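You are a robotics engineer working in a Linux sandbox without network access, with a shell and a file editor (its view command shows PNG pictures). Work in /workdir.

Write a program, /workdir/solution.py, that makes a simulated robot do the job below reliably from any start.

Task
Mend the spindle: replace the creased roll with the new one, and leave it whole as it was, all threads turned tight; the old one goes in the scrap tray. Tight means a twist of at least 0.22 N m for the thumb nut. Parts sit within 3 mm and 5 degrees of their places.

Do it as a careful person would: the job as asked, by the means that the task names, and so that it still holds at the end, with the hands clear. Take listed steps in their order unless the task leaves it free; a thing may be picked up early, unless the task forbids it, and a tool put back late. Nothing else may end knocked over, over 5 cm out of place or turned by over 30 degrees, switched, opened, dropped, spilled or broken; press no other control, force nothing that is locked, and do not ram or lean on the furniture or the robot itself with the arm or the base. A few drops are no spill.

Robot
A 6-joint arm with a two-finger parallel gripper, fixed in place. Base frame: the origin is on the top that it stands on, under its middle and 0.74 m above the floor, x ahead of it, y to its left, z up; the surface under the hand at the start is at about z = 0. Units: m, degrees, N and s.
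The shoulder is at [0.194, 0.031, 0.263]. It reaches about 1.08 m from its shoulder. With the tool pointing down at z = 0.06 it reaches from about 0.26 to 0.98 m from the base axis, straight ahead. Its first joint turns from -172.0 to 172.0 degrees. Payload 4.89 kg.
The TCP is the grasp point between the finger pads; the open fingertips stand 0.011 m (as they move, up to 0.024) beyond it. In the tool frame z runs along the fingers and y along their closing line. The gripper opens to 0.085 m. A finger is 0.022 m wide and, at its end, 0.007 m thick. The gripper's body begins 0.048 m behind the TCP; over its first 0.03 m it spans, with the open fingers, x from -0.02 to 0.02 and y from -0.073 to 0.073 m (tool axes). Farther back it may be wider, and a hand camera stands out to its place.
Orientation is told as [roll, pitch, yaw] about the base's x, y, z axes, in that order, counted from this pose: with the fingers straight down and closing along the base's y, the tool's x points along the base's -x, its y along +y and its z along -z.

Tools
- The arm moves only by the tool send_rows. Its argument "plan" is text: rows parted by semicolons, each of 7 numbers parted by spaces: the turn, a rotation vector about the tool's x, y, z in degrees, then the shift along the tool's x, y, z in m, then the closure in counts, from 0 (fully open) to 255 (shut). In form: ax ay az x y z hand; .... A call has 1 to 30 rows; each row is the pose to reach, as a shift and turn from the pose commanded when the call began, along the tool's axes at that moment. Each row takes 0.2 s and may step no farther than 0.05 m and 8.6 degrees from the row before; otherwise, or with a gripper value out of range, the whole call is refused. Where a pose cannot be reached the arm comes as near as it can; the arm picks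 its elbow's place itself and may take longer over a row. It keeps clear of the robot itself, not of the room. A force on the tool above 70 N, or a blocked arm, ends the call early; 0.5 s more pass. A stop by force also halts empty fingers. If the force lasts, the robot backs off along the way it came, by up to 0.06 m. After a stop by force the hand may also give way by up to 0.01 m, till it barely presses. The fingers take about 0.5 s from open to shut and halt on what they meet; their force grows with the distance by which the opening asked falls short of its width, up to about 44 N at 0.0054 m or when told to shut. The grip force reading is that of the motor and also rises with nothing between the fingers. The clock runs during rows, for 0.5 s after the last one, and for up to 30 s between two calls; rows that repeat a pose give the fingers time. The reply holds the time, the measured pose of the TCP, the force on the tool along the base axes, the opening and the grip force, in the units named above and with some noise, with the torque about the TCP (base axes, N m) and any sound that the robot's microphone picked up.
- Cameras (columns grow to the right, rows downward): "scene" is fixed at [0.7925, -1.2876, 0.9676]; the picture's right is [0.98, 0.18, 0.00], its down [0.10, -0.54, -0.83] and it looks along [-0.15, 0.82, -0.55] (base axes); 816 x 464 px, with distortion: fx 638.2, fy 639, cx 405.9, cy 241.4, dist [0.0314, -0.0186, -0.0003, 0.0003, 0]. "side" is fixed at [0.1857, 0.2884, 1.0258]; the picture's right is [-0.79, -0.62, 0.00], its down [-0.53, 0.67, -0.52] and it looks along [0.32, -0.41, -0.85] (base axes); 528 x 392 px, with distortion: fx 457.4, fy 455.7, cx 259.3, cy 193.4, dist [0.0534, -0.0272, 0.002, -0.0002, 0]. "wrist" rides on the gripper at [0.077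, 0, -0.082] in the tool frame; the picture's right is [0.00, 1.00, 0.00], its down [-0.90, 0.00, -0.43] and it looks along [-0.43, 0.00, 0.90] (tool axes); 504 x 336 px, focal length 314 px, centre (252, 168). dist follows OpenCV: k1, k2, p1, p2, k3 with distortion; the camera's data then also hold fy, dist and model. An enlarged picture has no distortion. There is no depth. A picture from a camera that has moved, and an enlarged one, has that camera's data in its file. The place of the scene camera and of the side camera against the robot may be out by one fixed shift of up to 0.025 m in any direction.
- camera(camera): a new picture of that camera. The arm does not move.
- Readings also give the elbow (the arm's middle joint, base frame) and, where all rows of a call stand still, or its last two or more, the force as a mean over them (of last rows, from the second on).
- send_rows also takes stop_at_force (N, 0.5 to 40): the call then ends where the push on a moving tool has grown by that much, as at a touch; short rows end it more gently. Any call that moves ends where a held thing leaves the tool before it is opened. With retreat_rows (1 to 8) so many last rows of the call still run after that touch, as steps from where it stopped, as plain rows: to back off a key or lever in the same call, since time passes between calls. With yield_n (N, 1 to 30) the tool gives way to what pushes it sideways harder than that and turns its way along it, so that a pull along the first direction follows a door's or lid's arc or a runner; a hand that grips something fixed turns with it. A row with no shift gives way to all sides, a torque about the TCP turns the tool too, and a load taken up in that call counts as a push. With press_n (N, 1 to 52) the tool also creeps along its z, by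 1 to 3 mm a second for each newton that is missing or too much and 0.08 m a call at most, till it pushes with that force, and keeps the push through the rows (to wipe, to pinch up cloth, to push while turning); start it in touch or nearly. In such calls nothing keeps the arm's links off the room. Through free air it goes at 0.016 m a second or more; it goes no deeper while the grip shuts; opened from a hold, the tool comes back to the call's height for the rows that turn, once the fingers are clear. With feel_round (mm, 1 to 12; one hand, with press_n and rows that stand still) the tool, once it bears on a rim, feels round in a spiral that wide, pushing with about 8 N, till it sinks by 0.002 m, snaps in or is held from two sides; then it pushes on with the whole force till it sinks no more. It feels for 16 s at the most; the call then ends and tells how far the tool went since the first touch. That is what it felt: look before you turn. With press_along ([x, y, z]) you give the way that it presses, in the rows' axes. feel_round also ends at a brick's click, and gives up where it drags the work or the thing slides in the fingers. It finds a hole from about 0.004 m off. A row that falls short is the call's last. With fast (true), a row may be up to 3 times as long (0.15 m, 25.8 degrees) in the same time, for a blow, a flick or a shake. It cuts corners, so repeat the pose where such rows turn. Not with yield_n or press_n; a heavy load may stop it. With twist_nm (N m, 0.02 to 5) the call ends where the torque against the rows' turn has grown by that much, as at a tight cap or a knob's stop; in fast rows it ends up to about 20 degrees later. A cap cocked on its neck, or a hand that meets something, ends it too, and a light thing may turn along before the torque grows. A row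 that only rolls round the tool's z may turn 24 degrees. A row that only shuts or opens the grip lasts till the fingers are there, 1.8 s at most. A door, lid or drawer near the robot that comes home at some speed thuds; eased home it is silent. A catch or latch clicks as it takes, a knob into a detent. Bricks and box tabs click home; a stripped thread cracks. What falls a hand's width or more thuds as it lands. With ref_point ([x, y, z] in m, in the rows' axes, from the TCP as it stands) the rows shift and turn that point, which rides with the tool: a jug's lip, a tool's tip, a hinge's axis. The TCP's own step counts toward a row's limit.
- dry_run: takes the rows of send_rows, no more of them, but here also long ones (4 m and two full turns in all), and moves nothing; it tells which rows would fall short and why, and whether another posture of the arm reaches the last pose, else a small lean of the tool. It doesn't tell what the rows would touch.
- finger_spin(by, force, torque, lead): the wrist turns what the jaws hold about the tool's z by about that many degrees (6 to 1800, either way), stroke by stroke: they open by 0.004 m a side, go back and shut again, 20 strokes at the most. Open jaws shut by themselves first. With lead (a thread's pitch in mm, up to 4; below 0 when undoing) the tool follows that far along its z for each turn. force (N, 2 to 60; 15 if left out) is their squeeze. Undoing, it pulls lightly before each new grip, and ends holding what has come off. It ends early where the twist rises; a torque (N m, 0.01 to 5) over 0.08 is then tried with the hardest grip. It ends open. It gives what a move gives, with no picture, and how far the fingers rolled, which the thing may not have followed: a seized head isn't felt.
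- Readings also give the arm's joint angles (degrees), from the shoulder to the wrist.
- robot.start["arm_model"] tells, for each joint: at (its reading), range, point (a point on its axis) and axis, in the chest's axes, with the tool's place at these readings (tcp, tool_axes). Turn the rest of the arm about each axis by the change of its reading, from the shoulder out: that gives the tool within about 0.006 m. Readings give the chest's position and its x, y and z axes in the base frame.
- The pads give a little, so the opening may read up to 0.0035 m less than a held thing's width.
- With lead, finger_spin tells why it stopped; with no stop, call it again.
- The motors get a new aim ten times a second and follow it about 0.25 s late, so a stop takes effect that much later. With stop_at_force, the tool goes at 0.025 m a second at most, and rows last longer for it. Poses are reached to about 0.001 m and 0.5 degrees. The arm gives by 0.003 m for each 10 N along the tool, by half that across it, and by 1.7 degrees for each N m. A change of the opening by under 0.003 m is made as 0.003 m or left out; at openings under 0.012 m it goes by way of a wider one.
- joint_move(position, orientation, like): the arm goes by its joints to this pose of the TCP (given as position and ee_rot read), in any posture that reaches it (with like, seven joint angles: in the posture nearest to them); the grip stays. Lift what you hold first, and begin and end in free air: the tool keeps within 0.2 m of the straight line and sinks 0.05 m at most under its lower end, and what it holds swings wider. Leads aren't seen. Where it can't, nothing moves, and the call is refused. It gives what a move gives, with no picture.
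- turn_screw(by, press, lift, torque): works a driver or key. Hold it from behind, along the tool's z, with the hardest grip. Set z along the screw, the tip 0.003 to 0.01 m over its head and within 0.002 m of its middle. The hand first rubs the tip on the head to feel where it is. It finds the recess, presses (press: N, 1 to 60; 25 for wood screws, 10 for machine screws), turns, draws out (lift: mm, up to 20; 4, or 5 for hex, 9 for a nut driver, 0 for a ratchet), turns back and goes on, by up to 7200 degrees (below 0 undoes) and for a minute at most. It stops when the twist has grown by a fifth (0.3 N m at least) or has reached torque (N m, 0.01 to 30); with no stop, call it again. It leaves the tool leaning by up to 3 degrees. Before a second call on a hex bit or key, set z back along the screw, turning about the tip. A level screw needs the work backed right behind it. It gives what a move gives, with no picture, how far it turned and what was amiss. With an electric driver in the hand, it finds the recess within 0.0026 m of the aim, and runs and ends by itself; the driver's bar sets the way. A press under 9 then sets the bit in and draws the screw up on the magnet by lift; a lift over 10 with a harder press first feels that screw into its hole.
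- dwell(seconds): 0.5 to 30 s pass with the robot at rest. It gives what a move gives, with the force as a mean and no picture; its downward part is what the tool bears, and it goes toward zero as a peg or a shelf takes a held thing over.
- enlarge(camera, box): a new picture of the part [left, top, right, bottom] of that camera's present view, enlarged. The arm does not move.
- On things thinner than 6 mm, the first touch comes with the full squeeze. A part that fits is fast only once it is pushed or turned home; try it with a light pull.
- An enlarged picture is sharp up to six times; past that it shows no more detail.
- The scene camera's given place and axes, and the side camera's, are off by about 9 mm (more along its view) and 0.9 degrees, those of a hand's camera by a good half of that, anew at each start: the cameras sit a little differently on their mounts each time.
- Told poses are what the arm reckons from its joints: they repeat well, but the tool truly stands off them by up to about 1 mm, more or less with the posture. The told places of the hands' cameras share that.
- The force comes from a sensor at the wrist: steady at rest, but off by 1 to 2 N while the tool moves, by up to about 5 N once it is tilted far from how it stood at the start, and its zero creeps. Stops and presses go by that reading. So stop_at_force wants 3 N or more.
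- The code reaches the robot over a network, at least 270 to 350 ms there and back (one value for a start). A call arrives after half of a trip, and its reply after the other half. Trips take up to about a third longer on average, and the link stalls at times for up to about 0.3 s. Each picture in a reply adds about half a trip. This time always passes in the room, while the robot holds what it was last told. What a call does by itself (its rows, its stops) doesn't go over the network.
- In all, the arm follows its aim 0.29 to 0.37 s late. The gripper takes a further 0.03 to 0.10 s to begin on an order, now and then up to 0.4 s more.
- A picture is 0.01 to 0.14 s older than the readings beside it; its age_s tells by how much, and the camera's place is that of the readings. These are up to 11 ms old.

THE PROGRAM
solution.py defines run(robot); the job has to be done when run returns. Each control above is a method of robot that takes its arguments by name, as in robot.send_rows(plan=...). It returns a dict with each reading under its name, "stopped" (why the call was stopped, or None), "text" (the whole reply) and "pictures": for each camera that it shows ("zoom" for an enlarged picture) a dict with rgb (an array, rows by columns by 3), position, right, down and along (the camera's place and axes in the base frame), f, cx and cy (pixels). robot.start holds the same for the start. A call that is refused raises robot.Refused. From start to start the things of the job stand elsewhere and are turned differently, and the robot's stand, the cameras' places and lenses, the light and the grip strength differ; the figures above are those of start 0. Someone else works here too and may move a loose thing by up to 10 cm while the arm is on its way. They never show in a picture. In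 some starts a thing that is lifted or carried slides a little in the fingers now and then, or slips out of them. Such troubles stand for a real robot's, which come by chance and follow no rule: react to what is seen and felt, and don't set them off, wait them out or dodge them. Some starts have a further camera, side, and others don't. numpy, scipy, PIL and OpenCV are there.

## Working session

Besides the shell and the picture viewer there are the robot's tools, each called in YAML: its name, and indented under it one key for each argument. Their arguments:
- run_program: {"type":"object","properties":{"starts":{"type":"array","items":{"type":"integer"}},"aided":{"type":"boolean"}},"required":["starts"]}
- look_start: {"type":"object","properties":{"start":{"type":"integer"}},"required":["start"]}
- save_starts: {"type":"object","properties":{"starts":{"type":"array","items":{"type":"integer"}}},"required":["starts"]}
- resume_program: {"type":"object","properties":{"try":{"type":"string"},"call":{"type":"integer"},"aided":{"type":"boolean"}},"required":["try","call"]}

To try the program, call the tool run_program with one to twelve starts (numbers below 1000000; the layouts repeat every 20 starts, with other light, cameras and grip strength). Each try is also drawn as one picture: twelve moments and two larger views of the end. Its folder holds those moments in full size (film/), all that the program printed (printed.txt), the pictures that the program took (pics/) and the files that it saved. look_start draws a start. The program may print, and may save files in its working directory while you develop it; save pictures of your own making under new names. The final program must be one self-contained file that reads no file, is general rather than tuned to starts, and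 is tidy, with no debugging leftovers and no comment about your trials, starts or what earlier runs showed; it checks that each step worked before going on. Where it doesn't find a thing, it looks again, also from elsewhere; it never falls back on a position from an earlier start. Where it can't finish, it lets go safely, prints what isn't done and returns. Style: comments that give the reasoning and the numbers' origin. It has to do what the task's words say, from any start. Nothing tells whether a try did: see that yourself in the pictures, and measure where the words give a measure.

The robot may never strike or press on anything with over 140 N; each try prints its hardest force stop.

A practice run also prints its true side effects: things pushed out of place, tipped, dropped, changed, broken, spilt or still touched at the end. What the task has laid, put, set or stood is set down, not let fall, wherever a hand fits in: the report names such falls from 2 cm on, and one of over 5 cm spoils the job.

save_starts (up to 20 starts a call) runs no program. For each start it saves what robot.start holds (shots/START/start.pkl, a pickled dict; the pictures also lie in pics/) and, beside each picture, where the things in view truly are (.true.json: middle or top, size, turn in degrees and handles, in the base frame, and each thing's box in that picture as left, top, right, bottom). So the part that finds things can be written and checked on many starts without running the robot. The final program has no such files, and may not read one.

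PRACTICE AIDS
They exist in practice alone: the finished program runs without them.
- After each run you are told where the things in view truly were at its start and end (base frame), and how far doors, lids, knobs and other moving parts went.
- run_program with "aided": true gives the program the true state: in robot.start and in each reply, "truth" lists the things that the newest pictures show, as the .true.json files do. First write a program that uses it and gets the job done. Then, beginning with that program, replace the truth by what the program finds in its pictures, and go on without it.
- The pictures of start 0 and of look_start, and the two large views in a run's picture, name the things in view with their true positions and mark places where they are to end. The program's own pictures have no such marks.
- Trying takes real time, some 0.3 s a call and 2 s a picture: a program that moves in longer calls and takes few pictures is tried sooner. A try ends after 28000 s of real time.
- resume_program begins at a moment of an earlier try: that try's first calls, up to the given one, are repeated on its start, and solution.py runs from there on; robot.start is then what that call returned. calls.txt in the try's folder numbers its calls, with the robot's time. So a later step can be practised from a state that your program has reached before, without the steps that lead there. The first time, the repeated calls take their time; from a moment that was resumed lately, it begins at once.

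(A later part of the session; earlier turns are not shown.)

```bash
cd /workdir; cat dev/c_see.py
```

```text
# ---------------------------------------------------------------------------------------------
# Pictures
# ---------------------------------------------------------------------------------------------

def tints(rgb):
    """log(R/G), log(G/B) and log G: a colour cast or a shadow only shifts these."""
    log = np.log(rgb + 4.0)
    return log[..., 0] - log[..., 1], log[..., 1] - log[..., 2], log[..., 1]


def wood_colour(picture):
    """The table's colour, which fills most of a picture and serves as its white balance."""
    rgb = cv2.blur(picture["rgb"].astype(np.float32), (5, 5))[::3, ::3].reshape(-1, 3)
    red, yellow, light = tints(rgb)
    fair = (light > np.log(60)) & (rgb[:, 0] < 250)
    wood = fair & (red > 0.03) & (red < 0.32) & (yellow > 0.05) & (yellow < 0.38)
    for _ in range(4):
        if not wood.any():
            return np.median(rgb, axis=0)
        colour = np.median(rgb[wood], axis=0)
        middle = np.median(red[wood]), np.median(yellow[wood])
        wood = fair & (np.hypot(red - middle[0], yellow - middle[1]) < 0.05)
    return colour


class View:
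    """A picture with its camera. `mount` corrects the told camera: a shift and a turn (rad)."""

    def __init__(self, picture, wood=None, mount=(0,) * 6):
        self.picture = picture
        self.rgb = picture["rgb"].astype(np.float32)
        self.seen = np.ones(self.rgb.shape[:2], np.float32)
        told = np.column_stack([picture["right"], picture["down"], picture["along"]])
        self.told = Rotation.from_matrix(told).as_matrix()
        self.remount(np.asarray(mount, float))
        self.colours = self.classify(wood_colour(picture) if wood is None else wood)

    def remount(self, mount):
        self.eye = np.asarray(self.picture["position"]) + self.told @ mount[:3]
        self.axes = self.told @ Rotation.from_rotvec(mount[3:]).as_matrix()

    def classify(self, wood):
        """Colour masks. Against the wood, the flanges are redder and yellower by 0.45 each,
        the tray is less so by 0.15 and 0.18, and the nut has half its brightness at most."""
        rgb = cv2.GaussianBlur(self.rgb, (0, 0), 1.0)
        red, yellow, light = (a - b for a, b in zip(tints(rgb), tints(wood)))
        glare = rgb[..., 0] > 246      # overexposed wood loses its red first
        masks = {
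            "orange": (red > 0.2) & (yellow > 0.15) & (red + yellow > 0.45) & (light > -0.85),
            "black": (light < -0.45) & (red + yellow < -0.05),
            "grey": (red + yellow < -0.17) & (light > -1.0) & ~glare,
            "wood": ((np.abs(red) < 0.06) & (np.abs(yellow) < 0.08) & (light > -0.7)
                     | glare & (yellow < 0.1)),
        }
        return {name: mask.astype(np.float32) for name, mask in masks.items()}

    def project(self, points):
        """Pixel indices of points in the base frame."""
        local = (np.asarray(points, float) - self.eye) @ self.axes
        depth = np.maximum(local[..., 2], 1e-4)
        x, y = local[..., 0] / depth, local[..., 1] / depth
        if "dist" in self.picture:
            k1, k2, p1, p2, k3 = self.picture["dist"]
            x, y = np.clip(x, -1.2, 1.2), np.clip(y, -1.2, 1.2)    # keep the polynomial tame
            r2 = x * x + y * y
            gain = 1 + r2 * (k1 + r2 * (k2 + r2 * k3))
            x, y = (x * gain + 2 * p1 * x * y + p2 * (r2 + 2 * x * x),
                    y * gain + 2 * p2 * x * y + p1 * (r2 + 2 * y * y))
        f = self.picture["f"]
        return np.stack([self.picture["cx"] - 0.5 + f * x,
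                         self.picture["cy"] - 0.5 + self.picture.get("fy", f) * y], axis=-1)

    def pixel_size(self, point):
        return float(np.linalg.norm(point - self.eye)) / self.picture["f"]

    def share(self, colour, middle, radius):
        """How much of the seen part of a level disc has a colour."""
        grid = level_grid(middle, radius, radius / 20)
        pixels = self.project(grid)
        seen = sample(self.seen, pixels) * (np.linalg.norm(grid - middle, axis=2) <= radius)
        return float((sample(self.colours[colour], pixels) * seen).sum() / max(seen.sum(), 1.0))

    def hide(self, points):
        """Marks what lies behind the convex body with these corners as not seen."""
        pixels = np.clip(self.project(points), -2e4, 2e4).astype(np.int32)
        cv2.fillConvexPoly(self.seen, cv2.convexHull(pixels), 0.0)

    def hide_fingers(self, arm):
        tip, inside = fingertip(arm.opening), arm.opening / 2
        # Sections of a finger: distance from its tip, half its width, its thickness.
        sections = ((-0.001, 0.012, 0.010), (0.015, 0.013, 0.018), (0.060, 0.022, 0.050))
        for side in (-1, 1):
            corners = np.array([(x, side * y, tip - back) for back, half, thick in sections
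                                for x in (-half, half) for y in (inside - 0.0005, inside + thick)])
            self.hide(arm.position + corners @ arm.axes.T)


def sample(image, pixels):
    pixels = np.clip(pixels, -9, 9999).astype(np.float32)
    return cv2.remap(image, pixels[..., 0], pixels[..., 1], cv2.INTER_LINEAR)


def level_grid(middle, half, cell):
    """Points of a level square; rows run along y, columns along x."""
    steps = np.arange(-int(half / cell), int(half / cell) + 1) * cell
    x, y = np.meshgrid(middle[0] + steps, middle[1] + steps)
    return np.dstack([x, y, np.full_like(x, middle[2])])


def mean_over(kernel, image, seen):
    """The mean of the seen part of an image under a kernel, and how much of it is seen."""
    kernel = (kernel / np.abs(kernel).sum()).astype(np.float32)
    share = cv2.filter2D(seen, -1, np.abs(kernel), borderType=cv2.BORDER_CONSTANT)
    total = cv2.filter2D(image * seen, -1, kernel, borderType=cv2.BORDER_CONSTANT)
    return total / np.maximum(share, 0.05), share


def peaks(score, grid, least):
    """(score, place) of the local maxima over `least`, best first."""
    score = score + 0.001 * cv2.GaussianBlur(score, (0, 0), 5)      # gives a plateau a summit
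    tops = (score >= cv2.dilate(score, np.ones((15, 15), np.uint8))) & (score > least)
    found = [(float(score[i, j]), grid[i, j]) for i, j in zip(*np.nonzero(tops))]
    return sorted(found, key=lambda peak: -peak[0])[:12]


def spot(view, shape, foot, half, least=0.3):
    """Where an upright part may stand within `half` of a foot position: (score, foot), best first.

    The picture is redrawn as the part's face would look from straight above. The score is the
    share of the face's rims that have an edge along them, times the share of right colours.
    """
    middle = foot + UP * shape.face
    cell = max(view.pixel_size(middle), shape.radius / 40, half / 350)
    grid = level_grid(middle, half + shape.radius + 0.02, cell)
    pixels = view.project(grid)
    seen = cv2.erode((sample(view.seen, pixels) > 0.99).astype(np.float32), np.ones((3, 3)))
    local = level_grid(np.zeros(3), shape.radius + 0.022, cell)
    radius, angle = np.hypot(local[..., 0], local[..., 1]), np.arctan2(local[..., 1], local[..., 0])

    score = np.ones_like(seen)
    for band in shape.bands:
        ring = (radius >= band.inner - cell / 4) & (radius <= band.outer + cell / 4)
        share, visible = mean_over(ring, sample(view.colours[band.colour], pixels), seen)
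        score *= (share if band.wanted else 1 - share) * (visible > 0.55)

    rims = [rim.radius for rim in shape.rims if rim.top == shape.face]
    if rims:
        blur = 0.6 * cell / view.pixel_size(middle)
        flat = sample(cv2.GaussianBlur(view.rgb, (0, 0), blur), pixels)
        gx, gy = (cv2.Sobel(flat, -1, dx, 1 - dx) / 8 for dx in (1, 0))
        # Doubled edge angles ignore which side is brighter; 3 grey levels a cell are grain.
        strength = (gx * gx + gy * gy).sum(axis=2) + 3 * 3.0 ** 2
        rings = sum(np.exp(-((radius - r) / cell) ** 2) / r for r in rims)
        along = 0
        for field, wave in (((gx * gx - gy * gy).sum(axis=2), np.cos(2 * angle)),
                            ((2 * gx * gy).sum(axis=2), np.sin(2 * angle))):
            along = along + (2 / np.pi) * mean_over(rings * wave, field / strength, seen)[0]
        score *= np.clip(along, 0, 1)
    return [(value, place - UP * shape.face) for value, place in peaks(score, grid, least)
            if np.abs(place - middle).max() <= half]


def spot_lump(view, shape, foot, half):
    """Like spot, for a part that may lie anyhow: something of its size with wood all round."""
    size = np.hypot(shape.radius, shape.height / 2)
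    bands = [Band(0, shape.radius, "wood", False), Band(size, size + 0.015, "wood", True)]
    if shape is ROLL:       # the tray is of a like size
        bands.append(Band(0, shape.radius, "grey", False))
    return spot(view, replace(shape, radius=size, face=shape.radius, rims=(), bands=bands),
                foot, half, least=0.35)


def spot_tray(view, place, half, least=0.5):
    """Where the tray may be: (score, middle, yaw), best first. It is a grey square on wood."""
    cell = 0.004
    grid = level_grid(at(place, TRAY_RIM / 2), half + 0.16, cell)
    pixels = view.project(grid)
    seen = (sample(view.seen, pixels) > 0.99).astype(np.float32)
    grey, wood = (sample(view.colours[name], pixels) for name in ("grey", "wood"))
    local = level_grid(np.zeros(3), 0.17, cell)
    yaws = np.arange(0.0, 90.0, 6.0)
    scores = []
    for yaw in yaws:
        out = np.maximum(np.abs(local @ turned(yaw, [1, 0, 0])),
                         np.abs(local @ turned(yaw, [0, 1, 0])))
        # Only the outer part of the floor counts: a roll may stand in the middle.
        inside, visible = mean_over((out < TRAY_HALF) & (out > 0.045), grey, seen)
        around, _ = mean_over((out > TRAY_HALF) & (out < TRAY_HALF + 0.03), wood, seen)
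        scores.append(inside * around * (visible > 0.5))
    best = np.max(scores, axis=0)
    turn = np.dstack([grid[..., :2], yaws[np.argmax(scores, axis=0)]])
    # The robot's own stand is a grey square too, so nothing near the base counts.
    return [(value, at(found, TRAY_FLOOR), found[2]) for value, found in peaks(best, turn, least)
            if apart(found, place) <= half and apart(found, (0, 0)) > 0.35]


@dataclass
class Body:
    """A part's pose: its foot, and its axes as columns."""
    shape: Shape
    foot: np.ndarray
    axes: np.ndarray

    def shifted(self, change, frame):
        """After a shift and a turn (rad) about its face's middle, both along `frame`."""
        axes = Rotation.from_rotvec(frame @ change[3:]).as_matrix() @ self.axes
        face = self.foot + self.shape.face * self.axes[:, 2] + frame @ change[:3]
        return Body(self.shape, face - self.shape.face * axes[:, 2], axes)

    @property
    def tilt(self):
        return float(np.degrees(np.arccos(np.clip(self.axes[2, 2], -1, 1))))

    @property
    def middle(self):
        return self.foot + self.shape.height / 2 * self.axes[:, 2]

    def outline(self, eye):
        """Points of its outline as seen from `eye`, and their directions, in its own axes.

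        A rim is outline where just one of its wall and its end faces the eye; the wall is where
        it turns away from the eye.
        """
        angle = np.linspace(0, 2 * np.pi, 90, endpoint=False)
        eye = self.axes.T @ (eye - self.foot)
        points, directions = [], []
        for rim in self.shape.solid if self.tilt > FALLEN else self.shape.rims:
            radius = rim.radius + rim.lobes * np.cos(6 * angle)
            ring = np.column_stack([radius * np.cos(angle), radius * np.sin(angle), 0 * angle])
            along = np.roll(ring, -1, axis=0) - np.roll(ring, 1, axis=0)
            facing = ((eye - ring) * np.cross(along, UP)).sum(axis=1) > 0
            for z, end_facing in ((rim.top, eye[2] > rim.top), (rim.bottom, eye[2] < rim.bottom)):
                points.append(ring[facing != end_facing] + z * UP)
                directions.append(along[facing != end_facing])
            if self.tilt > FALLEN:
                for z in np.arange(rim.bottom, rim.top, rim.radius / 15)[1:]:
                    points.append(ring[facing != np.roll(facing, 1)] + z * UP)
                    directions.append(np.tile(0.01 * UP, (len(points[-1]), 1)))
        return np.vstack(points), np.vstack(directions)

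    def seen_from(self, origin, axes):
        """The same pose in another frame."""
        return Body(self.shape, axes.T @ (self.foot - origin), axes.T @ self.axes)

    def place(self, points):
        return self.foot + points @ self.axes.T


def upright(shape, foot, spin=0.0):
    return Body(shape, np.array(foot, float),
                Rotation.from_euler("z", spin, degrees=True).as_matrix())


def find_edges(view, image, body, reach):
    """For each rim point, the strongest edge within `reach` (m) across the rim.

    Returns the points that have one, the edges' pixels and normals, and the count of points seen.
    """
    points, directions = body.outline(view.eye)
    pixels = view.project(body.place(points))
    along = view.project(body.place(points + 0.01 * directions)) - pixels
    normals = along[:, ::-1] * [1, -1] / np.linalg.norm(along, axis=1, keepdims=True)
    span = max(1.5, reach / view.pixel_size(body.foot + UP * body.shape.face))
    steps = np.arange(-span - 1, span + 1.01, 0.5)
    lines = pixels[:, None] + normals[:, None] * steps[:, None]
    profiles = np.atleast_3d(sample(image, lines))
    slope = np.linalg.norm(profiles[:, 2:] - profiles[:, :-2], axis=2)
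    best = slope[:, 1:-1].argmax(axis=1) + 1
    before, peak, after = (slope[np.arange(len(best)), best + k] for k in (-1, 0, 1))
    offset = steps[best + 1] + 0.25 * (before - after) / np.minimum(before + after - 2 * peak, -1e-6)
    seen = sample(view.seen, lines).min(axis=1) > 0.99
    good = seen & (peak >= before) & (peak >= after) & (peak > 3)
    return points[good], (pixels + normals * offset[:, None])[good], normals[good], seen.sum()


Fit = namedtuple("Fit", "bodies mount support")
LEVEL = np.array([0.02, 0.02, 0, 0, 0, 0.3])    # slack of a part that stands at a known height
ON_ROD = np.array([0.0003, 0.0003, 0.01, 0, 0, 0.3])    # and of one at some height on the rod
LYING = np.array([0.02, 0.02, 0.0003, 0.02, 0.02, 0.3])
MOUNT_SLACK = np.repeat([0.01, 0.015], 3)       # twice the wrist camera's stated error


def fit(views, bodies, slack, reaches, frame=np.eye(3), mount=None):
    """Moves the bodies until their rims lie on the pictures' edges.

    `slack` is how far each may plausibly shift and turn along `frame` (0 holds it). With `mount`,
    the camera's mounting is fitted too. `support` is the share of the seen rim points that end
    within 0.35 mm or 0.7 px of an edge.
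    """
    images = [cv2.GaussianBlur(view.rgb, (0, 0), float(np.clip(view.picture["f"] / 600, 0.8, 1.6)))
              for view in views]
    slack = np.concatenate([MOUNT_SLACK * (mount is not None), np.tile(slack, len(bodies))])
    values = np.zeros_like(slack)
    if mount is not None:
        values[:6] = mount
    free = np.flatnonzero(slack)

    def posed(values):
        if mount is not None:
            for view in views:
                view.remount(values[:6])
        return [body.shifted(change, frame)
                for body, change in zip(bodies, values[6:].reshape(-1, 6))]

    def misses(values):
        moved = posed(values)
        return np.concatenate([
            ((view.project(moved[k].place(points)) - pixels) * normals).sum(axis=1) / sigma
            for view, k, sigma, points, pixels, normals, _ in edges])

    for reach in reaches:
        edges = []
        for k, body in enumerate(posed(values)):
            for view, image in zip(views, images):
                sigma = max(0.7, 0.00035 / view.pixel_size(body.foot + UP * body.shape.face))
                edges.append((view, k, sigma, *find_edges(view, image, body, reach)))
        for _ in range(3):     # Gauss-Newton, with Cauchy weights against hidden and false edges
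            miss = misses(values)
            weight = 1 / (1 + (miss / max(0.6, reach / 0.002)) ** 2)
            slopes = np.column_stack([(misses(values + 1e-3 * slack * axis) - miss) / 1e-3
                                      for axis in np.eye(len(slack))[free]])
            step = np.linalg.solve(slopes.T @ (weight[:, None] * slopes) + np.eye(len(free)),
                                   -slopes.T @ (weight * miss) - values[free] / slack[free])
            values[free] += step * slack[free]
    support = (np.abs(misses(values)) < 1).sum() / max(30, sum(edge[-1] for edge in edges))
    return Fit(posed(values), values[:6], float(support))


def measure(view, shape, foot, slack=LEVEL):
    """The exact pose of an upright part that was spotted at `foot`, and its support."""
    spins = (0, 20, 40) if shape is NUT else (0,)     # its lobes repeat every 60 degrees
    slack = slack * [1, 1, 1, 1, 1, shape is NUT]
    reaches = (0.0015, 0.001, 0.001) if shape is ROLL else (0.003, 0.002, 0.001, 0.001)
    best = max((fit([view], [upright(shape, foot, spin)], slack, reaches) for spin in spins),
               key=lambda result: result.support)
    return best.bodies[0], best.support


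def measure_fallen(view, shape, place):
    """The best of the other ways in which a part may rest near a place, and its support.

    Highlights and shadows mislead a long reach, so each round starts where the last one ended.
    """
    spins = (0, 20, 40) if shape is NUT else (0,)
    fits = []
    for reach in 0.002 + shape.radius * np.array([0.3, 0.1, 0.03]):
        for (tilt, height), heading, spin in product(shape.falls, range(0, 360, 20), spins):
            axes = Rotation.from_euler("zyz", [spin, tilt, heading], degrees=True).as_matrix()
            body = Body(shape, at(place, height) - shape.height / 2 * axes[:, 2], axes)
            fits.append(fit([view], [body], LYING, (reach, reach, 0.002, 0.001)))
        best = max(fits, key=lambda result: result.support)
        place = best.bodies[0].middle
    return best.bodies[0], best.support


def fit_spindle(views, place):
    """Fits the whole spindle's flange and nut and the camera's mounting to views from all sides.

    A first guess makes the middles that were spotted in the single views agree; the rims then
    refine it. None if the views do not show a spindle.
    """
    marks = []
    for view in views:
        for shape in (FLANGE, NUT):
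            for _, foot in spot(view, shape, at(place, shape.seat), 0.035, least=0.15)[:1]:
                marks.append((view, shape.seat + shape.face, view.project(foot + UP * shape.face)))

    def misses(values):
        for view in views:
            view.remount(values[:6])
        return np.concatenate([values[:6] / MOUNT_SLACK] + [
            (view.project(at(values[6:], z)) - pixel) / 2 for view, z, pixel in marks])
    rough = least_squares(misses, np.r_[np.zeros(6), place[:2]], loss="soft_l1", x_scale=0.01).x
    flange = fit(views, [upright(FLANGE, at(rough[6:], FLANGE.seat))], LEVEL * [1, 1, 0, 0, 0, 0],
                 (0.004, 0.003, 0.002, 0.0015), mount=rough[:6])
    nut, _ = measure(views[-1], NUT, at(flange.bodies[0].foot, NUT.seat))
    exact = fit(views, [flange.bodies[0], nut], LEVEL, (0.002, 0.0015, 0.001, 0.001),
                mount=flange.mount)
    return exact if exact.support > 0.4 else None
```

```bash
cd /workdir; head -c 29000 dev/d_job.py
```

```text
# ---------------------------------------------------------------------------------------------
# The job
# ---------------------------------------------------------------------------------------------

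# Balls (x, y, z, radius in the tool's axes) that wrap the hand above its fingers: knuckles, body,
# wrist and camera.
HAND = np.array([(0, 0.05, -0.055, 0.027), (0, -0.05, -0.055, 0.027), (0, 0, -0.09, 0.05),
                 (0, 0, -0.15, 0.075), (0, 0, -0.22, 0.06),
                 (0.085, 0.02, -0.095, 0.032), (0.085, -0.02, -0.095, 0.032)])
WRIST_RADIUS = 0.065
TABLE = (np.zeros(3), 2.0, 0.0)      # as an obstacle
GAP = 0.009          # between each pad and a part that the fingers come down around
SEATED = 0.002       # a touch this near to the expected height is the seat
SAG = 0.022          # air left under a carried part, which may slide down in the fingers
TRIES = 5            # for each step that can be tried again
MAP_HALF, MAP_CELL = 0.75, 0.01


@dataclass
class Thing:
    name: str
    shape: Shape
    foot: np.ndarray = None     # where it was last seen or put
    twist: float = 0.0          # how far the hand has turned it since the start


class Job:
    def __init__(self, robot):
        self.robot = robot
        self.arm = Arm(robot)
        self.mount = np.zeros(6)    # the wrist camera's mounting error
        self.wood = None            # the table's colour in that camera
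        self.axis = None            # of the spindle, on the table
        self.tray = None
        self.tray_yaw = 0.0
        self.bare = None            # maps: distance to anything that is not bare table,
        self.room = None            # and to anything that is not one of the job's things
        self.nut = Thing("thumb nut", NUT)
        self.sleeve = Thing("brake sleeve", SLEEVE)
        self.flange = Thing("upper flange", FLANGE)
        self.old = Thing("creased roll", ROLL)
        self.new = Thing("new roll", ROLL)
        self.things = [self.nut, self.sleeve, self.flange, self.old, self.new]
        self.blocked = []           # (place, radius, top) where something was in the way
        self.torque = 0.0           # the last twist read at the nut
        self.held = None
        self.hold = None            # the held part's pose in the tool's axes
        self.steps = [              # still to do: the thing, how it is taken, put and checked
            ("take off the thumb nut", self.nut, self.take_nut, self.park, self.parked),
            ("take off the brake sleeve", self.sleeve, self.pick, self.park, self.parked),
            ("take off the upper flange", self.flange, self.pick, self.park, self.parked),
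            ("scrap the creased roll", self.old, self.take_old, self.scrap, self.scrapped),
            ("put on the new roll", self.new, self.pick, self.stack, self.seated),
            ("put on the upper flange", self.flange, self.pick, self.stack, self.seated),
            ("put on the brake sleeve", self.sleeve, self.pick, self.stack, self.seated),
            ("screw the thumb nut tight", self.nut, self.take_nut, self.screw_on, self.fastened)]

    # --- looking ---

    def look(self, box=None):
        """A picture of the wrist camera, or an enlarged part of its view."""
        if box is None:
            picture = self.robot.camera(camera="wrist")["pictures"]["wrist"]
        else:
            picture = self.robot.enlarge(camera="wrist", box=box)["pictures"]["zoom"]
        view = View(picture, self.wood, self.mount)
        view.hide_fingers(self.arm)
        return view

    def close_up(self, view, shape, foot):
        """The part of a fresh view that shows a part, enlarged if that gains anything."""
        middle = foot + UP * shape.face
        half = (np.hypot(shape.radius, shape.height / 2) + 0.011) / view.pixel_size(middle)
        size = np.array(view.rgb.shape[1::-1])
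        if 3 * half > size[1]:
            return view
        middle = np.clip(view.project(middle), half, size - half)
        return self.look([int(v) for v in (*(middle - half), *(middle + half))])

    def look_down_on(self, place, z):
        """A view from the height z with the place near the picture's middle, over the fingers."""
        yaw = bearing(place)
        back = min(0.25 * z - 0.04, apart(place, (0, 0)) - 0.33)
        position = at(place, z) - turned(yaw, [back, 0, 0])
        position[:2] *= min(1.0, 0.8 / apart(position, (0, 0)))     # stay well within reach
        self.arm.travel(position, yaw)
        return self.look()

    def find_spindle(self):
        """Finds the upper flange roughly, then exactly. Returns the views taken."""
        for place in self.spindle_guesses():
            view = self.look_down_on(place, 0.42)
            found = spot(view, FLANGE, at(place, FLANGE.seat), 0.09, least=0.15)
            if found:
                self.wood = wood_colour(view.picture)
                views = self.calibrate(found[0][1])
                if views:
                    return [view] + views
        raise Unfinished("the spindle was not found")

    def spindle_guesses(self):
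        """Places to try: from the fixed cameras, then from a sweep with the wrist camera."""
        anywhere = at((0, 0), FLANGE.seat), 0.95, 0.2
        for name, picture in self.robot.start["pictures"].items():
            for _, place in spot(View(picture), FLANGE, *anywhere)[:2]:
                yield place
        ahead = bearing(self.arm.position)
        for turn in (0, 35, -35, 70, -70):
            if abs(ahead + turn) <= 90:
                self.arm.travel(turned(ahead + turn, [0.4, 0, 0.48]), ahead + turn, over=0.42)
                scene = self.robot.camera(camera="scene")["pictures"]["scene"]
                for view in (self.look(), View(scene)):
                    for _, place in spot(view, FLANGE, *anywhere)[:2]:
                        yield place

    def calibrate(self, place):
        """Fits the spindle's axis and the wrist camera's mounting together.

        The told camera is some 5 mm off, and the bores leave 0.5 mm. Seen from three sides and
        two heights, flange and nut fit one place only with the right mounting.
        """
        views = []
        for turn, ahead, left, z in ((-100, -0.05, 0.06, 0.36), (-100, 0, 0, 0.27),
                                     (100, -0.05, -0.06, 0.36), (100, 0, 0, 0.27),
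                                     (0, 0.025, 0, 0.27), (0, 0, 0, 0.27)):
            yaw = bearing(place) + turn
            self.arm.travel(at(place, z) + turned(yaw, [ahead, left, 0]), yaw, over=0.27)
            views.append(self.look())
        exact = fit_spindle(views, place)
        if exact is None:
            return None
        self.mount = exact.mount
        self.axis = at(exact.bodies[1].foot, 0.0)     # the nut is true to the rod; the rest has play
        for thing in (self.nut, self.sleeve, self.flange, self.old):
            thing.foot = at(self.axis, thing.shape.seat)
        return views

    def table_views(self):
        """Views over the whole table, nearest first, as long as they are asked for."""
        for reach, turn in ((0.36, -25), (0.62, -22), (0.66, 8), (0.45, 30), (0.72, 30),
                            (0.72, -50), (0.4, -60)):
            yaw = bearing(self.axis) + turn
            self.arm.travel(turned(yaw, [reach, 0, 0.42]), yaw)
            yield self.look()

    def survey(self, views):
        """Looks over the table for the new roll, the tray and bare places."""
        for view in views:
            view.remount(self.mount)
        for count, latest in enumerate(self.table_views(), 1):
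            views.append(latest)
            if count >= 3:
                rolls = [hit for view in views for hit in self.sightings(view, self.new, 0.6)]
                trays = [hit for view in views for hit in spot_tray(view, self.axis, 0.65)]
                if rolls and trays:
                    break
        else:
            raise Unfinished(f"the {'scrap tray' if rolls else 'new roll'} was not found")
        self.new.foot = max(rolls, key=lambda hit: hit[0])[1]
        _, self.tray, self.tray_yaw = max(trays, key=lambda hit: hit[0])
        self.map_table(views)

    def map_table(self, views):
        """A spot is bare if any view shows wood there. What is neither bare nor one of the job's
        things (leaflet, robot stand, floor) is taken to be as tall as the leaflet."""
        grid = level_grid(self.axis, MAP_HALF, MAP_CELL)
        bare = np.zeros(grid.shape[:2], bool)
        for view in views:
            bare |= sample(view.colours["wood"] * view.seen, view.project(grid)) > 0.6
        known = bare.copy()
        for place, radius, _ in self.obstacles():
            known |= np.linalg.norm(grid[..., :2] - place[:2], axis=2) < radius + 0.04

        def distances(free):
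            free = cv2.medianBlur(free.astype(np.uint8), 3)
            return cv2.distanceTransform(free, cv2.DIST_L2, 5) * MAP_CELL
        self.bare, self.room = distances(bare), distances(known)

    def on_map(self, chart, points):
        cells = (points[None, :, :2] - self.axis[:2]) / MAP_CELL + (len(chart) - 1) / 2
        return sample(chart, cells)[0]

    def obstacles(self, but=None):
        """(place, radius, top) of upright cylinders around the job's things."""
        found = [(self.axis, PLATE_RADIUS, 0.012), (self.axis, FLANGE.radius, 0.06),
                 (self.axis, ROD_RADIUS, ROD_TOP), (self.tray, 1.35 * TRAY_HALF, TRAY_RIM)]
        return found + [(thing.foot, thing.shape.radius, thing.foot[2] + thing.shape.height)
                        for thing in self.things if thing is not but and thing is not self.held]

    def on_spindle(self, thing):
        return apart(thing.foot, self.axis) < 0.035 and thing.foot[2] > 0

    def sightings(self, view, thing, half, finder=spot):
        """Where a view may show the thing on the table: (score, foot), best first. The spindle
        and the other things are ruled out, for flanges and rolls look alike."""
        shape = thing.shape
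        taken = [(self.axis, FLANGE.radius + 0.02)] + [
            (other.foot, other.shape.radius) for other in self.things
            if other is not thing and other.foot is not None]
        middle = self.axis if thing.foot is None else thing.foot
        return [(score, foot) for score, foot in finder(view, shape, at(middle, 0.0), half)
                if all(apart(foot, place) > radius + shape.radius - 0.02 for place, radius in taken)]

    def search(self, place):
        """Views of a place, then of the table round it, as long as they are asked for."""
        yield self.look_down_on(place, TRAVEL_Z)
        for turn in (90, 270, 180, 0):
            yield self.look_down_on(place + turned(bearing(place) + turn, [0.16, 0, 0]), 0.36)
        yield from self.table_views()

    def recognise(self, view, thing, foot):
        """The pose of a thing that a fresh view has spotted; None if it is something else."""
        shape = thing.shape
        view = self.close_up(view, shape, foot)
        body, support = measure(view, shape, foot)
        if support < 0.7 and shape.falls and not self.on_spindle(thing):
            fallen, more = measure_fallen(view, shape, foot)
            if more > max(support, 0.4):      # among so many poses, some fit a little by chance
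                return fallen
        return body if support > 0.35 else None

    def find(self, thing):
        """The pose of a thing on the table. The search starts where it last was."""
        thing.foot = at(thing.foot, 0.0)
        for count, view in enumerate(self.search(thing.foot)):
            for finder in (spot, spot_lump):
                for _, foot in self.sightings(view, thing, 0.6 if count else 0.16, finder)[:3]:
                    body = self.recognise(view, thing, foot)
                    if body is not None:
                        thing.foot = at(body.middle, 0.0)
                        return body
        raise Unfinished(f"the {thing.name} was not found on the table")

    def find_tray(self):
        for view in self.search(self.tray):
            found = spot_tray(view, self.tray, 0.2)
            if found:
                _, self.tray, self.tray_yaw = found[0]
                return
        raise Unfinished("the scrap tray was not found")

    def sight(self, thing):
        """The pose of a thing under the hand; None if it is not where it was expected."""
        view = self.look()
        found = spot(view, thing.shape, thing.foot, 0.012, least=0.2)
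        return self.recognise(view, thing, found[0][1]) if found else None

    # --- handling ---

    def crowding(self, thing, position, yaw, lean):
        """0 if hand and wrist have 4 cm of air all round at a pose, 1 for each ball that touches.

        The force sensor feels nothing above the hand, so a wrist that would touch is ruled out.
        """
        axes = hand_axes(yaw, lean)
        finger = thing.shape.width / 2 + GAP + 0.004
        hand = np.vstack([HAND] + [(0, side * y, z, radius) for side in (-1, 1) for y, z, radius
                                   in ((finger, 0.012, 0.012), (finger + 0.006, -0.015, 0.017))])
        wrist = self.arm.wrist(position, axes)
        middles = np.vstack([wrist, position + hand[:, :3] @ axes.T])
        radii = np.r_[[WRIST_RADIUS] * len(wrist), hand[:, 3]]
        gaps = np.array([np.maximum(np.linalg.norm(middles[:, :2] - place[:2], axis=1) - radius,
                                    middles[:, 2] - top) - radii
                         for place, radius, top in self.obstacles(but=thing) + [TABLE]])
        if gaps[:, :len(wrist)].min() < 0:
            return np.inf
        # What the map does not know is mostly mere floor, so it never counts as more than a touch.
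        unknown = np.maximum(self.on_map(self.room, middles), middles[:, 2] - LEAFLET_TOP) - radii
        gaps = np.vstack([gaps[:-1], np.maximum(unknown, 0)])
        return float((np.maximum(0, 1 - gaps / 0.04) ** 3).sum())

    def roomiest(self, thing, poses, wanted):
        """Of poses (position, yaw, lean) within reach, the least crowded; among equals, the one
        whose yaw is nearest to `wanted`. The last joint turns by 175 degrees either way from the
        arm's own bearing, of which 140 are used."""
        poses = [pose for pose in poses if abs(pose[1] - bearing(pose[0])) < 140]
        costs = [self.crowding(thing, *pose) + 0.002 * abs(pose[1] - wanted) for pose in poses]
        for k in np.argsort(costs):
            position, yaw, lean = poses[k]
            if np.isfinite(costs[k]) and all(self.arm.reaches(at(position, z), yaw, lean)
                                             for z in (position[2], TRAVEL_Z + 0.05)):
                return poses[k]
        raise Unfinished(f"the arm has no room at a place of the {thing.name}")

    def pose_for(self, thing, foot, yaw):
        """(position, yaw, lean) of a hand that holds the thing upright at `foot`."""
        if thing is not self.held:
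            return foot + turned(yaw, thing.shape.grip), yaw, thing.shape.lean
        x, _, z = self.hold.axes[:, 2]
        lean = float(np.degrees(np.arctan2(-x, -z)))
        return foot - hand_axes(yaw, lean) @ self.hold.foot, yaw, lean

    def best_yaw(self, thing, foot, wanted):
        """The yaw at which to hold a part that stands at `foot`."""
        wanted = nearest_angle(wanted, bearing(foot))
        poses = [self.pose_for(thing, foot, yaw) for yaw in wanted + np.arange(-300, 301, 10)]
        return self.roomiest(thing, poses, wanted)[1]

    def pick(self, thing):
        """Grips a thing upright, and measures how it sits in the fingers."""
        shape, arm = thing.shape, self.arm
        for _ in range(TRIES):
            body = upright(shape, thing.foot) if self.on_spindle(thing) else self.find(thing)
            if body.tilt < FALLEN:
                yaw = self.best_yaw(thing, thing.foot, bearing(self.axis) + thing.twist)
                arm.open(shape.width + 2 * GAP)
                arm.travel(at(thing.foot + turned(yaw, shape.grip), TRAVEL_Z), yaw, shape.lean)
                # The last look is from close by, so that little time passes before the grip.
                body = None if arm.feel(self.height_over(thing), 4) else self.sight(thing)
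                if body is not None and body.tilt < FALLEN and self.grip(thing, body, yaw):
                    return
                arm.feel(TRAVEL_Z, 10)
            if self.on_spindle(thing):
                self.locate(thing)
            elif body is not None and body.tilt > FALLEN:
                self.stand_up(thing, body)
        raise Unfinished(f"the {thing.name} could not be gripped")

    def stand_up(self, thing, body):
        """Turns a fallen part toward upright, by a quarter turn at most, and parks it.

        The fingers close across its axis and the hand swings about their closing line, between
        leans of -60 and 30 degrees, at which its body and its camera just clear the table.
        """
        shape, arm = thing.shape, self.arm
        turn, heading = min(body.tilt, 90.0), bearing(body.axes[:, 2])
        # Sleeve and roll may stand on either end; a nut on its head may be tipped any way.
        step = 30 if body.tilt > 135 else 360 if shape is NUT else 180
        poses = []
        for top in heading + np.arange(0, 360, step):
            for yaw, lean in ((top, -turn * 2 / 3), (top + 180, turn / 3)):
                if shape is ROLL and lean > 0:      # a finger has to enter its core lengthwise
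                    continue
                tips = (body.middle + turned(top, [max(0.002, shape.height / 2 - 0.017), 0, -0.005])
                        + turned(yaw, [0, shape.grip[1], 0]))
                tips[2] = max(tips[2], 0.003 + 0.011 * abs(np.sin(np.radians(lean))))
                poses.append((tips - fingertip(shape.width) * hand_axes(yaw, lean)[:, 2],
                              nearest_angle(yaw, bearing(tips)), lean))
        goal, yaw, lean = self.roomiest(thing, poses, bearing(body.middle))
        before = goal - 0.05 * hand_axes(yaw, lean)[:, 2]
        arm.open(shape.width + 2 * GAP)
        arm.travel(at(before, TRAVEL_Z), yaw, lean)
        if not (arm.feel_to(before, 4) or arm.feel_to(goal, 4, step=0.004)):
            arm.shut()
            if abs(arm.opening - shape.width) < 0.004:
                axes = Rotation.from_euler("yz", [-np.sign(lean) * turn, yaw], degrees=True)
                lying = Body(shape, body.middle - axes.apply(UP * shape.height / 2), axes.as_matrix())
                self.hold = lying.seen_from(arm.position, arm.axes)
                self.held, arm.held_width = thing, shape.width
                self.park(thing)
                return
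            arm.open(shape.width + 2 * GAP)
        arm.feel_to(before, 10)
        arm.feel(TRAVEL_Z, 10)

    def height_over(self, thing):
        """A height of the TCP at which the fingers are clear of a thing, and of the rod."""
        z = thing.foot[2] + thing.shape.grip[2] + 0.06
        return max(z, ROD_TOP + 0.05) if self.on_spindle(thing) else z

    def grip(self, thing, body, yaw):
        """Goes down round a measured part and shuts; False if it is not then held as meant."""
        shape, arm = thing.shape, self.arm
        thing.foot = body.foot
        goal = body.foot + turned(yaw, shape.grip)
        arm.settle(at(goal, arm.position[2]), yaw, shape.lean)
        if arm.feel(goal[2], 4, step=0.004):
            return False
        arm.settle(goal, yaw, shape.lean)
        arm.shut()
        self.hold = body.seen_from(arm.position, arm.axes)
        if (abs(arm.opening - shape.width) < 0.003 and self.check_hold()
                and apart(self.held_body().foot, body.foot) < 0.004):
            self.held, arm.held_width = thing, shape.width
            thing.twist -= arm.angles[2]
            return True
        arm.open(shape.width + 2 * GAP)
        return False

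    def held_body(self):
        return Body(self.hold.shape, self.arm.position + self.arm.axes @ self.hold.foot,
                    self.arm.axes @ self.hold.axes)

    def check_hold(self):
        """Measures the held part anew; False if it is not seen in the fingers.

        Between the pads it can slide along the tool's x and z and swing about the closing line.
        """
        arm, body = self.arm, self.held_body()
        view = self.close_up(self.look(), body.shape, body.foot)
        slack = np.array([0.005, 0.001, 0.005, 0.015, 0.05, 0.3 * (body.shape is NUT)])

        def tried(x, z, swing):
            start = body.shifted(np.array([x, 0, z, 0, np.radians(swing), 0]), arm.axes)
            return fit([view], [start], slack, (0.002, 0.0015, 0.001, 0.001), frame=arm.axes)
        best = tried(0, 0, 0)
        if best.support < 0.6:
            slides = np.arange(-2, 3) * 0.004
            slid = max((tried(x, z, swing) for x in slides for z in slides + 0.004
                        for swing in (-8, 0, 8)), key=lambda result: result.support)
            if slid.support > best.support + 0.15:     # among so many, some fit a little by chance
                best = slid
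        if best.support > 0.4:
            self.hold = best.bodies[0].seen_from(arm.position, arm.axes)
        return best.support > 0.4

    def carry(self, goal, yaw):
        """Brings the held part's foot to a point, and there trims it for how it now sits in the
        fingers. False if it is not seen in them.

        A small part that falls from high up may bounce off the table, so the way is made in one
        go, and the looking is done at its end, close over the table or the rod.
        """
        arm, thing, foot = self.arm, self.held, self.held_body().foot
        over = self.pose_for(thing, goal, yaw)[0][2] - goal[2]
        if apart(foot, self.axis) < 0.035 and foot[2] < ROD_TOP and arm.feel(ROD_TOP + over, 20):
            arm.feel(foot[2] + over, 5)     # it sticks on the rod, so it goes back to where it was
            raise Lost
        tall = self.on_map(self.room, np.linspace(foot, goal, 20)).min() < 0.1
        arm.travel(*self.pose_for(thing, goal, yaw),
                   over=over + SAG + (LEAFLET_TOP if tall else ROD_TOP))
        seen = self.check_hold()
        arm.settle(*self.pose_for(thing, goal, yaw))
        return seen

    def lower(self, z, slow_from):
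        """Lowers the held part until it touches; returns how far its foot then is over z."""
        arm = self.arm
        over = arm.position[2] - self.held_body().foot[2]
        if arm.position[2] < slow_from + over + 0.01 or not arm.feel(slow_from + over, 5):
            arm.feel(z - 0.006 + over, 5, step=0.002)
        if abs(self.held_body().foot[2] - z) > SEATED:
            self.check_hold()
        return self.held_body().foot[2] - z

    def let_go(self, z):
        """Opens the fingers round the part, which stands at the height z, and rises clear."""
        thing, arm = self.held, self.arm
        thing.foot = at(self.held_body().foot, z)
        thing.twist += arm.angles[2]
        self.held = None
        arm.open(thing.shape.width + 2 * GAP)
        arm.feel(self.height_over(thing), 8)

    def parking_place(self, thing):
        """A bare place near the spindle, with room for the hand and for the other parts."""
        places = level_grid(self.axis, 0.45, MAP_CELL).reshape(-1, 3)
        gap = self.on_map(self.bare, places)
        for place, radius, _ in self.obstacles(but=thing) + self.blocked:
            gap = np.minimum(gap, np.linalg.norm(places[:, :2] - place[:2], axis=1) - radius)
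        gap -= thing.shape.radius
        reach = np.linalg.norm(places, axis=1)
        merit = (np.minimum(gap, 0.1) + 0.5 * np.minimum(self.on_map(self.room, places), 0.2)
                 - 0.2 * np.linalg.norm(places - self.axis, axis=1))
        merit[(reach < 0.36) | (reach > 0.78) | (gap < 0.03)] = -np.inf
        best = [k for k in np.argsort(-merit)[:300] if np.isfinite(merit[k])]
        if not best:
            raise Unfinished(f"there is no bare place for the {thing.name}")
        costs = [0.05 * self.crowding(thing, *self.pose_for(thing, places[k], bearing(places[k])))
                 - merit[k] for k in best]
        return places[best[np.argmin(costs)]]

    def still_bare(self, place):
        """Whether the scene camera shows that nothing has come near a place since the start."""
        view = View(self.robot.camera(camera="scene")["pictures"]["scene"])
        view.seen = View(self.robot.start["pictures"]["scene"]).colours["wood"]
        return view.share("wood", place, 0.11) > 0.85

    def park(self, thing):
        """Sets the held part down on bare table. Where something may have been put in the way,
        it goes down by feel from over a roll's height; a place that proves taken is given up."""
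        for _ in range(TRIES):
            place = self.parking_place(thing)
            yaw = self.best_yaw(thing, place, bearing(self.axis))
            self.carry(at(place, SAG if self.still_bare(place) else SAG + ROLL.height), yaw)
            if self.lower(0.0, SAG) < 0.015:     # the lowest of the loose things is 0.021 high
                self.let_go(0.0)
                return
            self.blocked.append((place, 0.08, ROLL.height))
        raise Unfinished(f"no free place was found for the {thing.name}")

    def take_old(self, thing):
        """A held roll blocks the camera's view, so the tray is looked at first."""
        self.find_tray()
        self.pick(thing)

    def scrap(self, thing):
        """Stands the held roll in the tray. If it meets the rim, the tray has been moved, and
        the roll waits on the table while the tray is looked for."""
        yaw = self.best_yaw(thing, self.tray, bearing(self.tray))
        self.carry(at(self.tray, TRAY_RIM + SAG), yaw)
        if self.lower(TRAY_FLOOR, TRAY_RIM + SAG) < 0.015:
            self.let_go(TRAY_FLOOR)
        else:
            self.blocked.append((self.tray, 0.22, TRAY_RIM))
            self.park(thing)

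    def thread(self, thing, seat):
        """Lowers the held part over the rod to the height `seat`. If it will not go there, it is
        parked for a fresh grip, and False is returned.

        The 13 mm bores have 0.5 mm of play where the rod widens to 12 mm, less than the arm's
        error, so a part that catches there, or on a spigot, is felt round until it sinks.
        """
        arm = self.arm
        yaw = self.best_yaw(thing, at(self.axis, seat), -thing.twist)
        for _ in range(3):
            if not self.carry(at(self.axis, ROD_TOP + 0.008), yaw):
                break
            left = self.lower(seat, 0.055 if thing.shape is ROLL else ROD_TOP)
            for _ in range(3):
                if left < SEATED or apart(self.held_body().foot, self.axis) > 0.004:
                    break
                arm.stand(3, press_n=8, feel_round=3, press_along=(arm.axes.T @ -UP).tolist())
                left = self.lower(seat, ROD_TOP)
            if abs(left) < SEATED:
                return True
        self.park(thing)
        return False

    def stack(self, thing):
        if self.thread(thing, thing.shape.seat):
            self.let_go(thing.shape.seat)

    # --- the nut ---

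    def spin(self, until, **how):
        """Turns the nut until the robot reports `until`. A call makes about two of the six turns."""
        self.arm.held_width = None
        for _ in range(6):
            if self.arm.note(self.robot.finger_spin(**how)):
                break
        if until not in (self.arm.state["stopped"] or ""):
            raise Lost

    def take_nut(self, nut):
        """Grips the nut and, if it is on the spindle, turns it off its thread."""
        self.pick(nut)
        if self.on_spindle(nut):
            self.spin("come off", by=-1080, force=40, lead=-PITCH_MM)
            self.arm.held_width = NUT.width

    def screw_on(self, nut):
        arm, self.torque = self.arm, 0.0
        if not self.thread(nut, NUT_START):
            return
        self.held, nut.foot = None, at(self.axis, NUT.seat)
        self.spin("twist", by=1080, force=20, lead=PITCH_MM, torque=TORQUE)
        # To make sure, it is turned on in small steps until the wrist reads the twist.
        zero = arm.state["ft_torque"][2]
        arm.shut()
        for _ in range(30):
            arm.send([(arm.position, tool_axes(arm.angles - [0, 0, 1]))] * 2)
            self.torque = arm.state["ft_torque"][2] - zero
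            if self.torque > (TIGHT + TORQUE) / 2:
                break
        arm.open(NUT.width + 2 * GAP)
        arm.feel(self.height_over(nut), 8)

    # --- checks ---

    def locate(self, thing):
        """Looks for a thing at every height on the rod, then on the table."""
        arm, shape = self.arm, thing.shape
        arm.travel(at(self.axis, ROD_TOP + 0.06), bearing(self.axis), over=ROD_TOP + 0.06)
        view = self.look()
        found = [hit for z in np.arange(shape.seat, min(shape.seat + 0.09, ROD_TO
```

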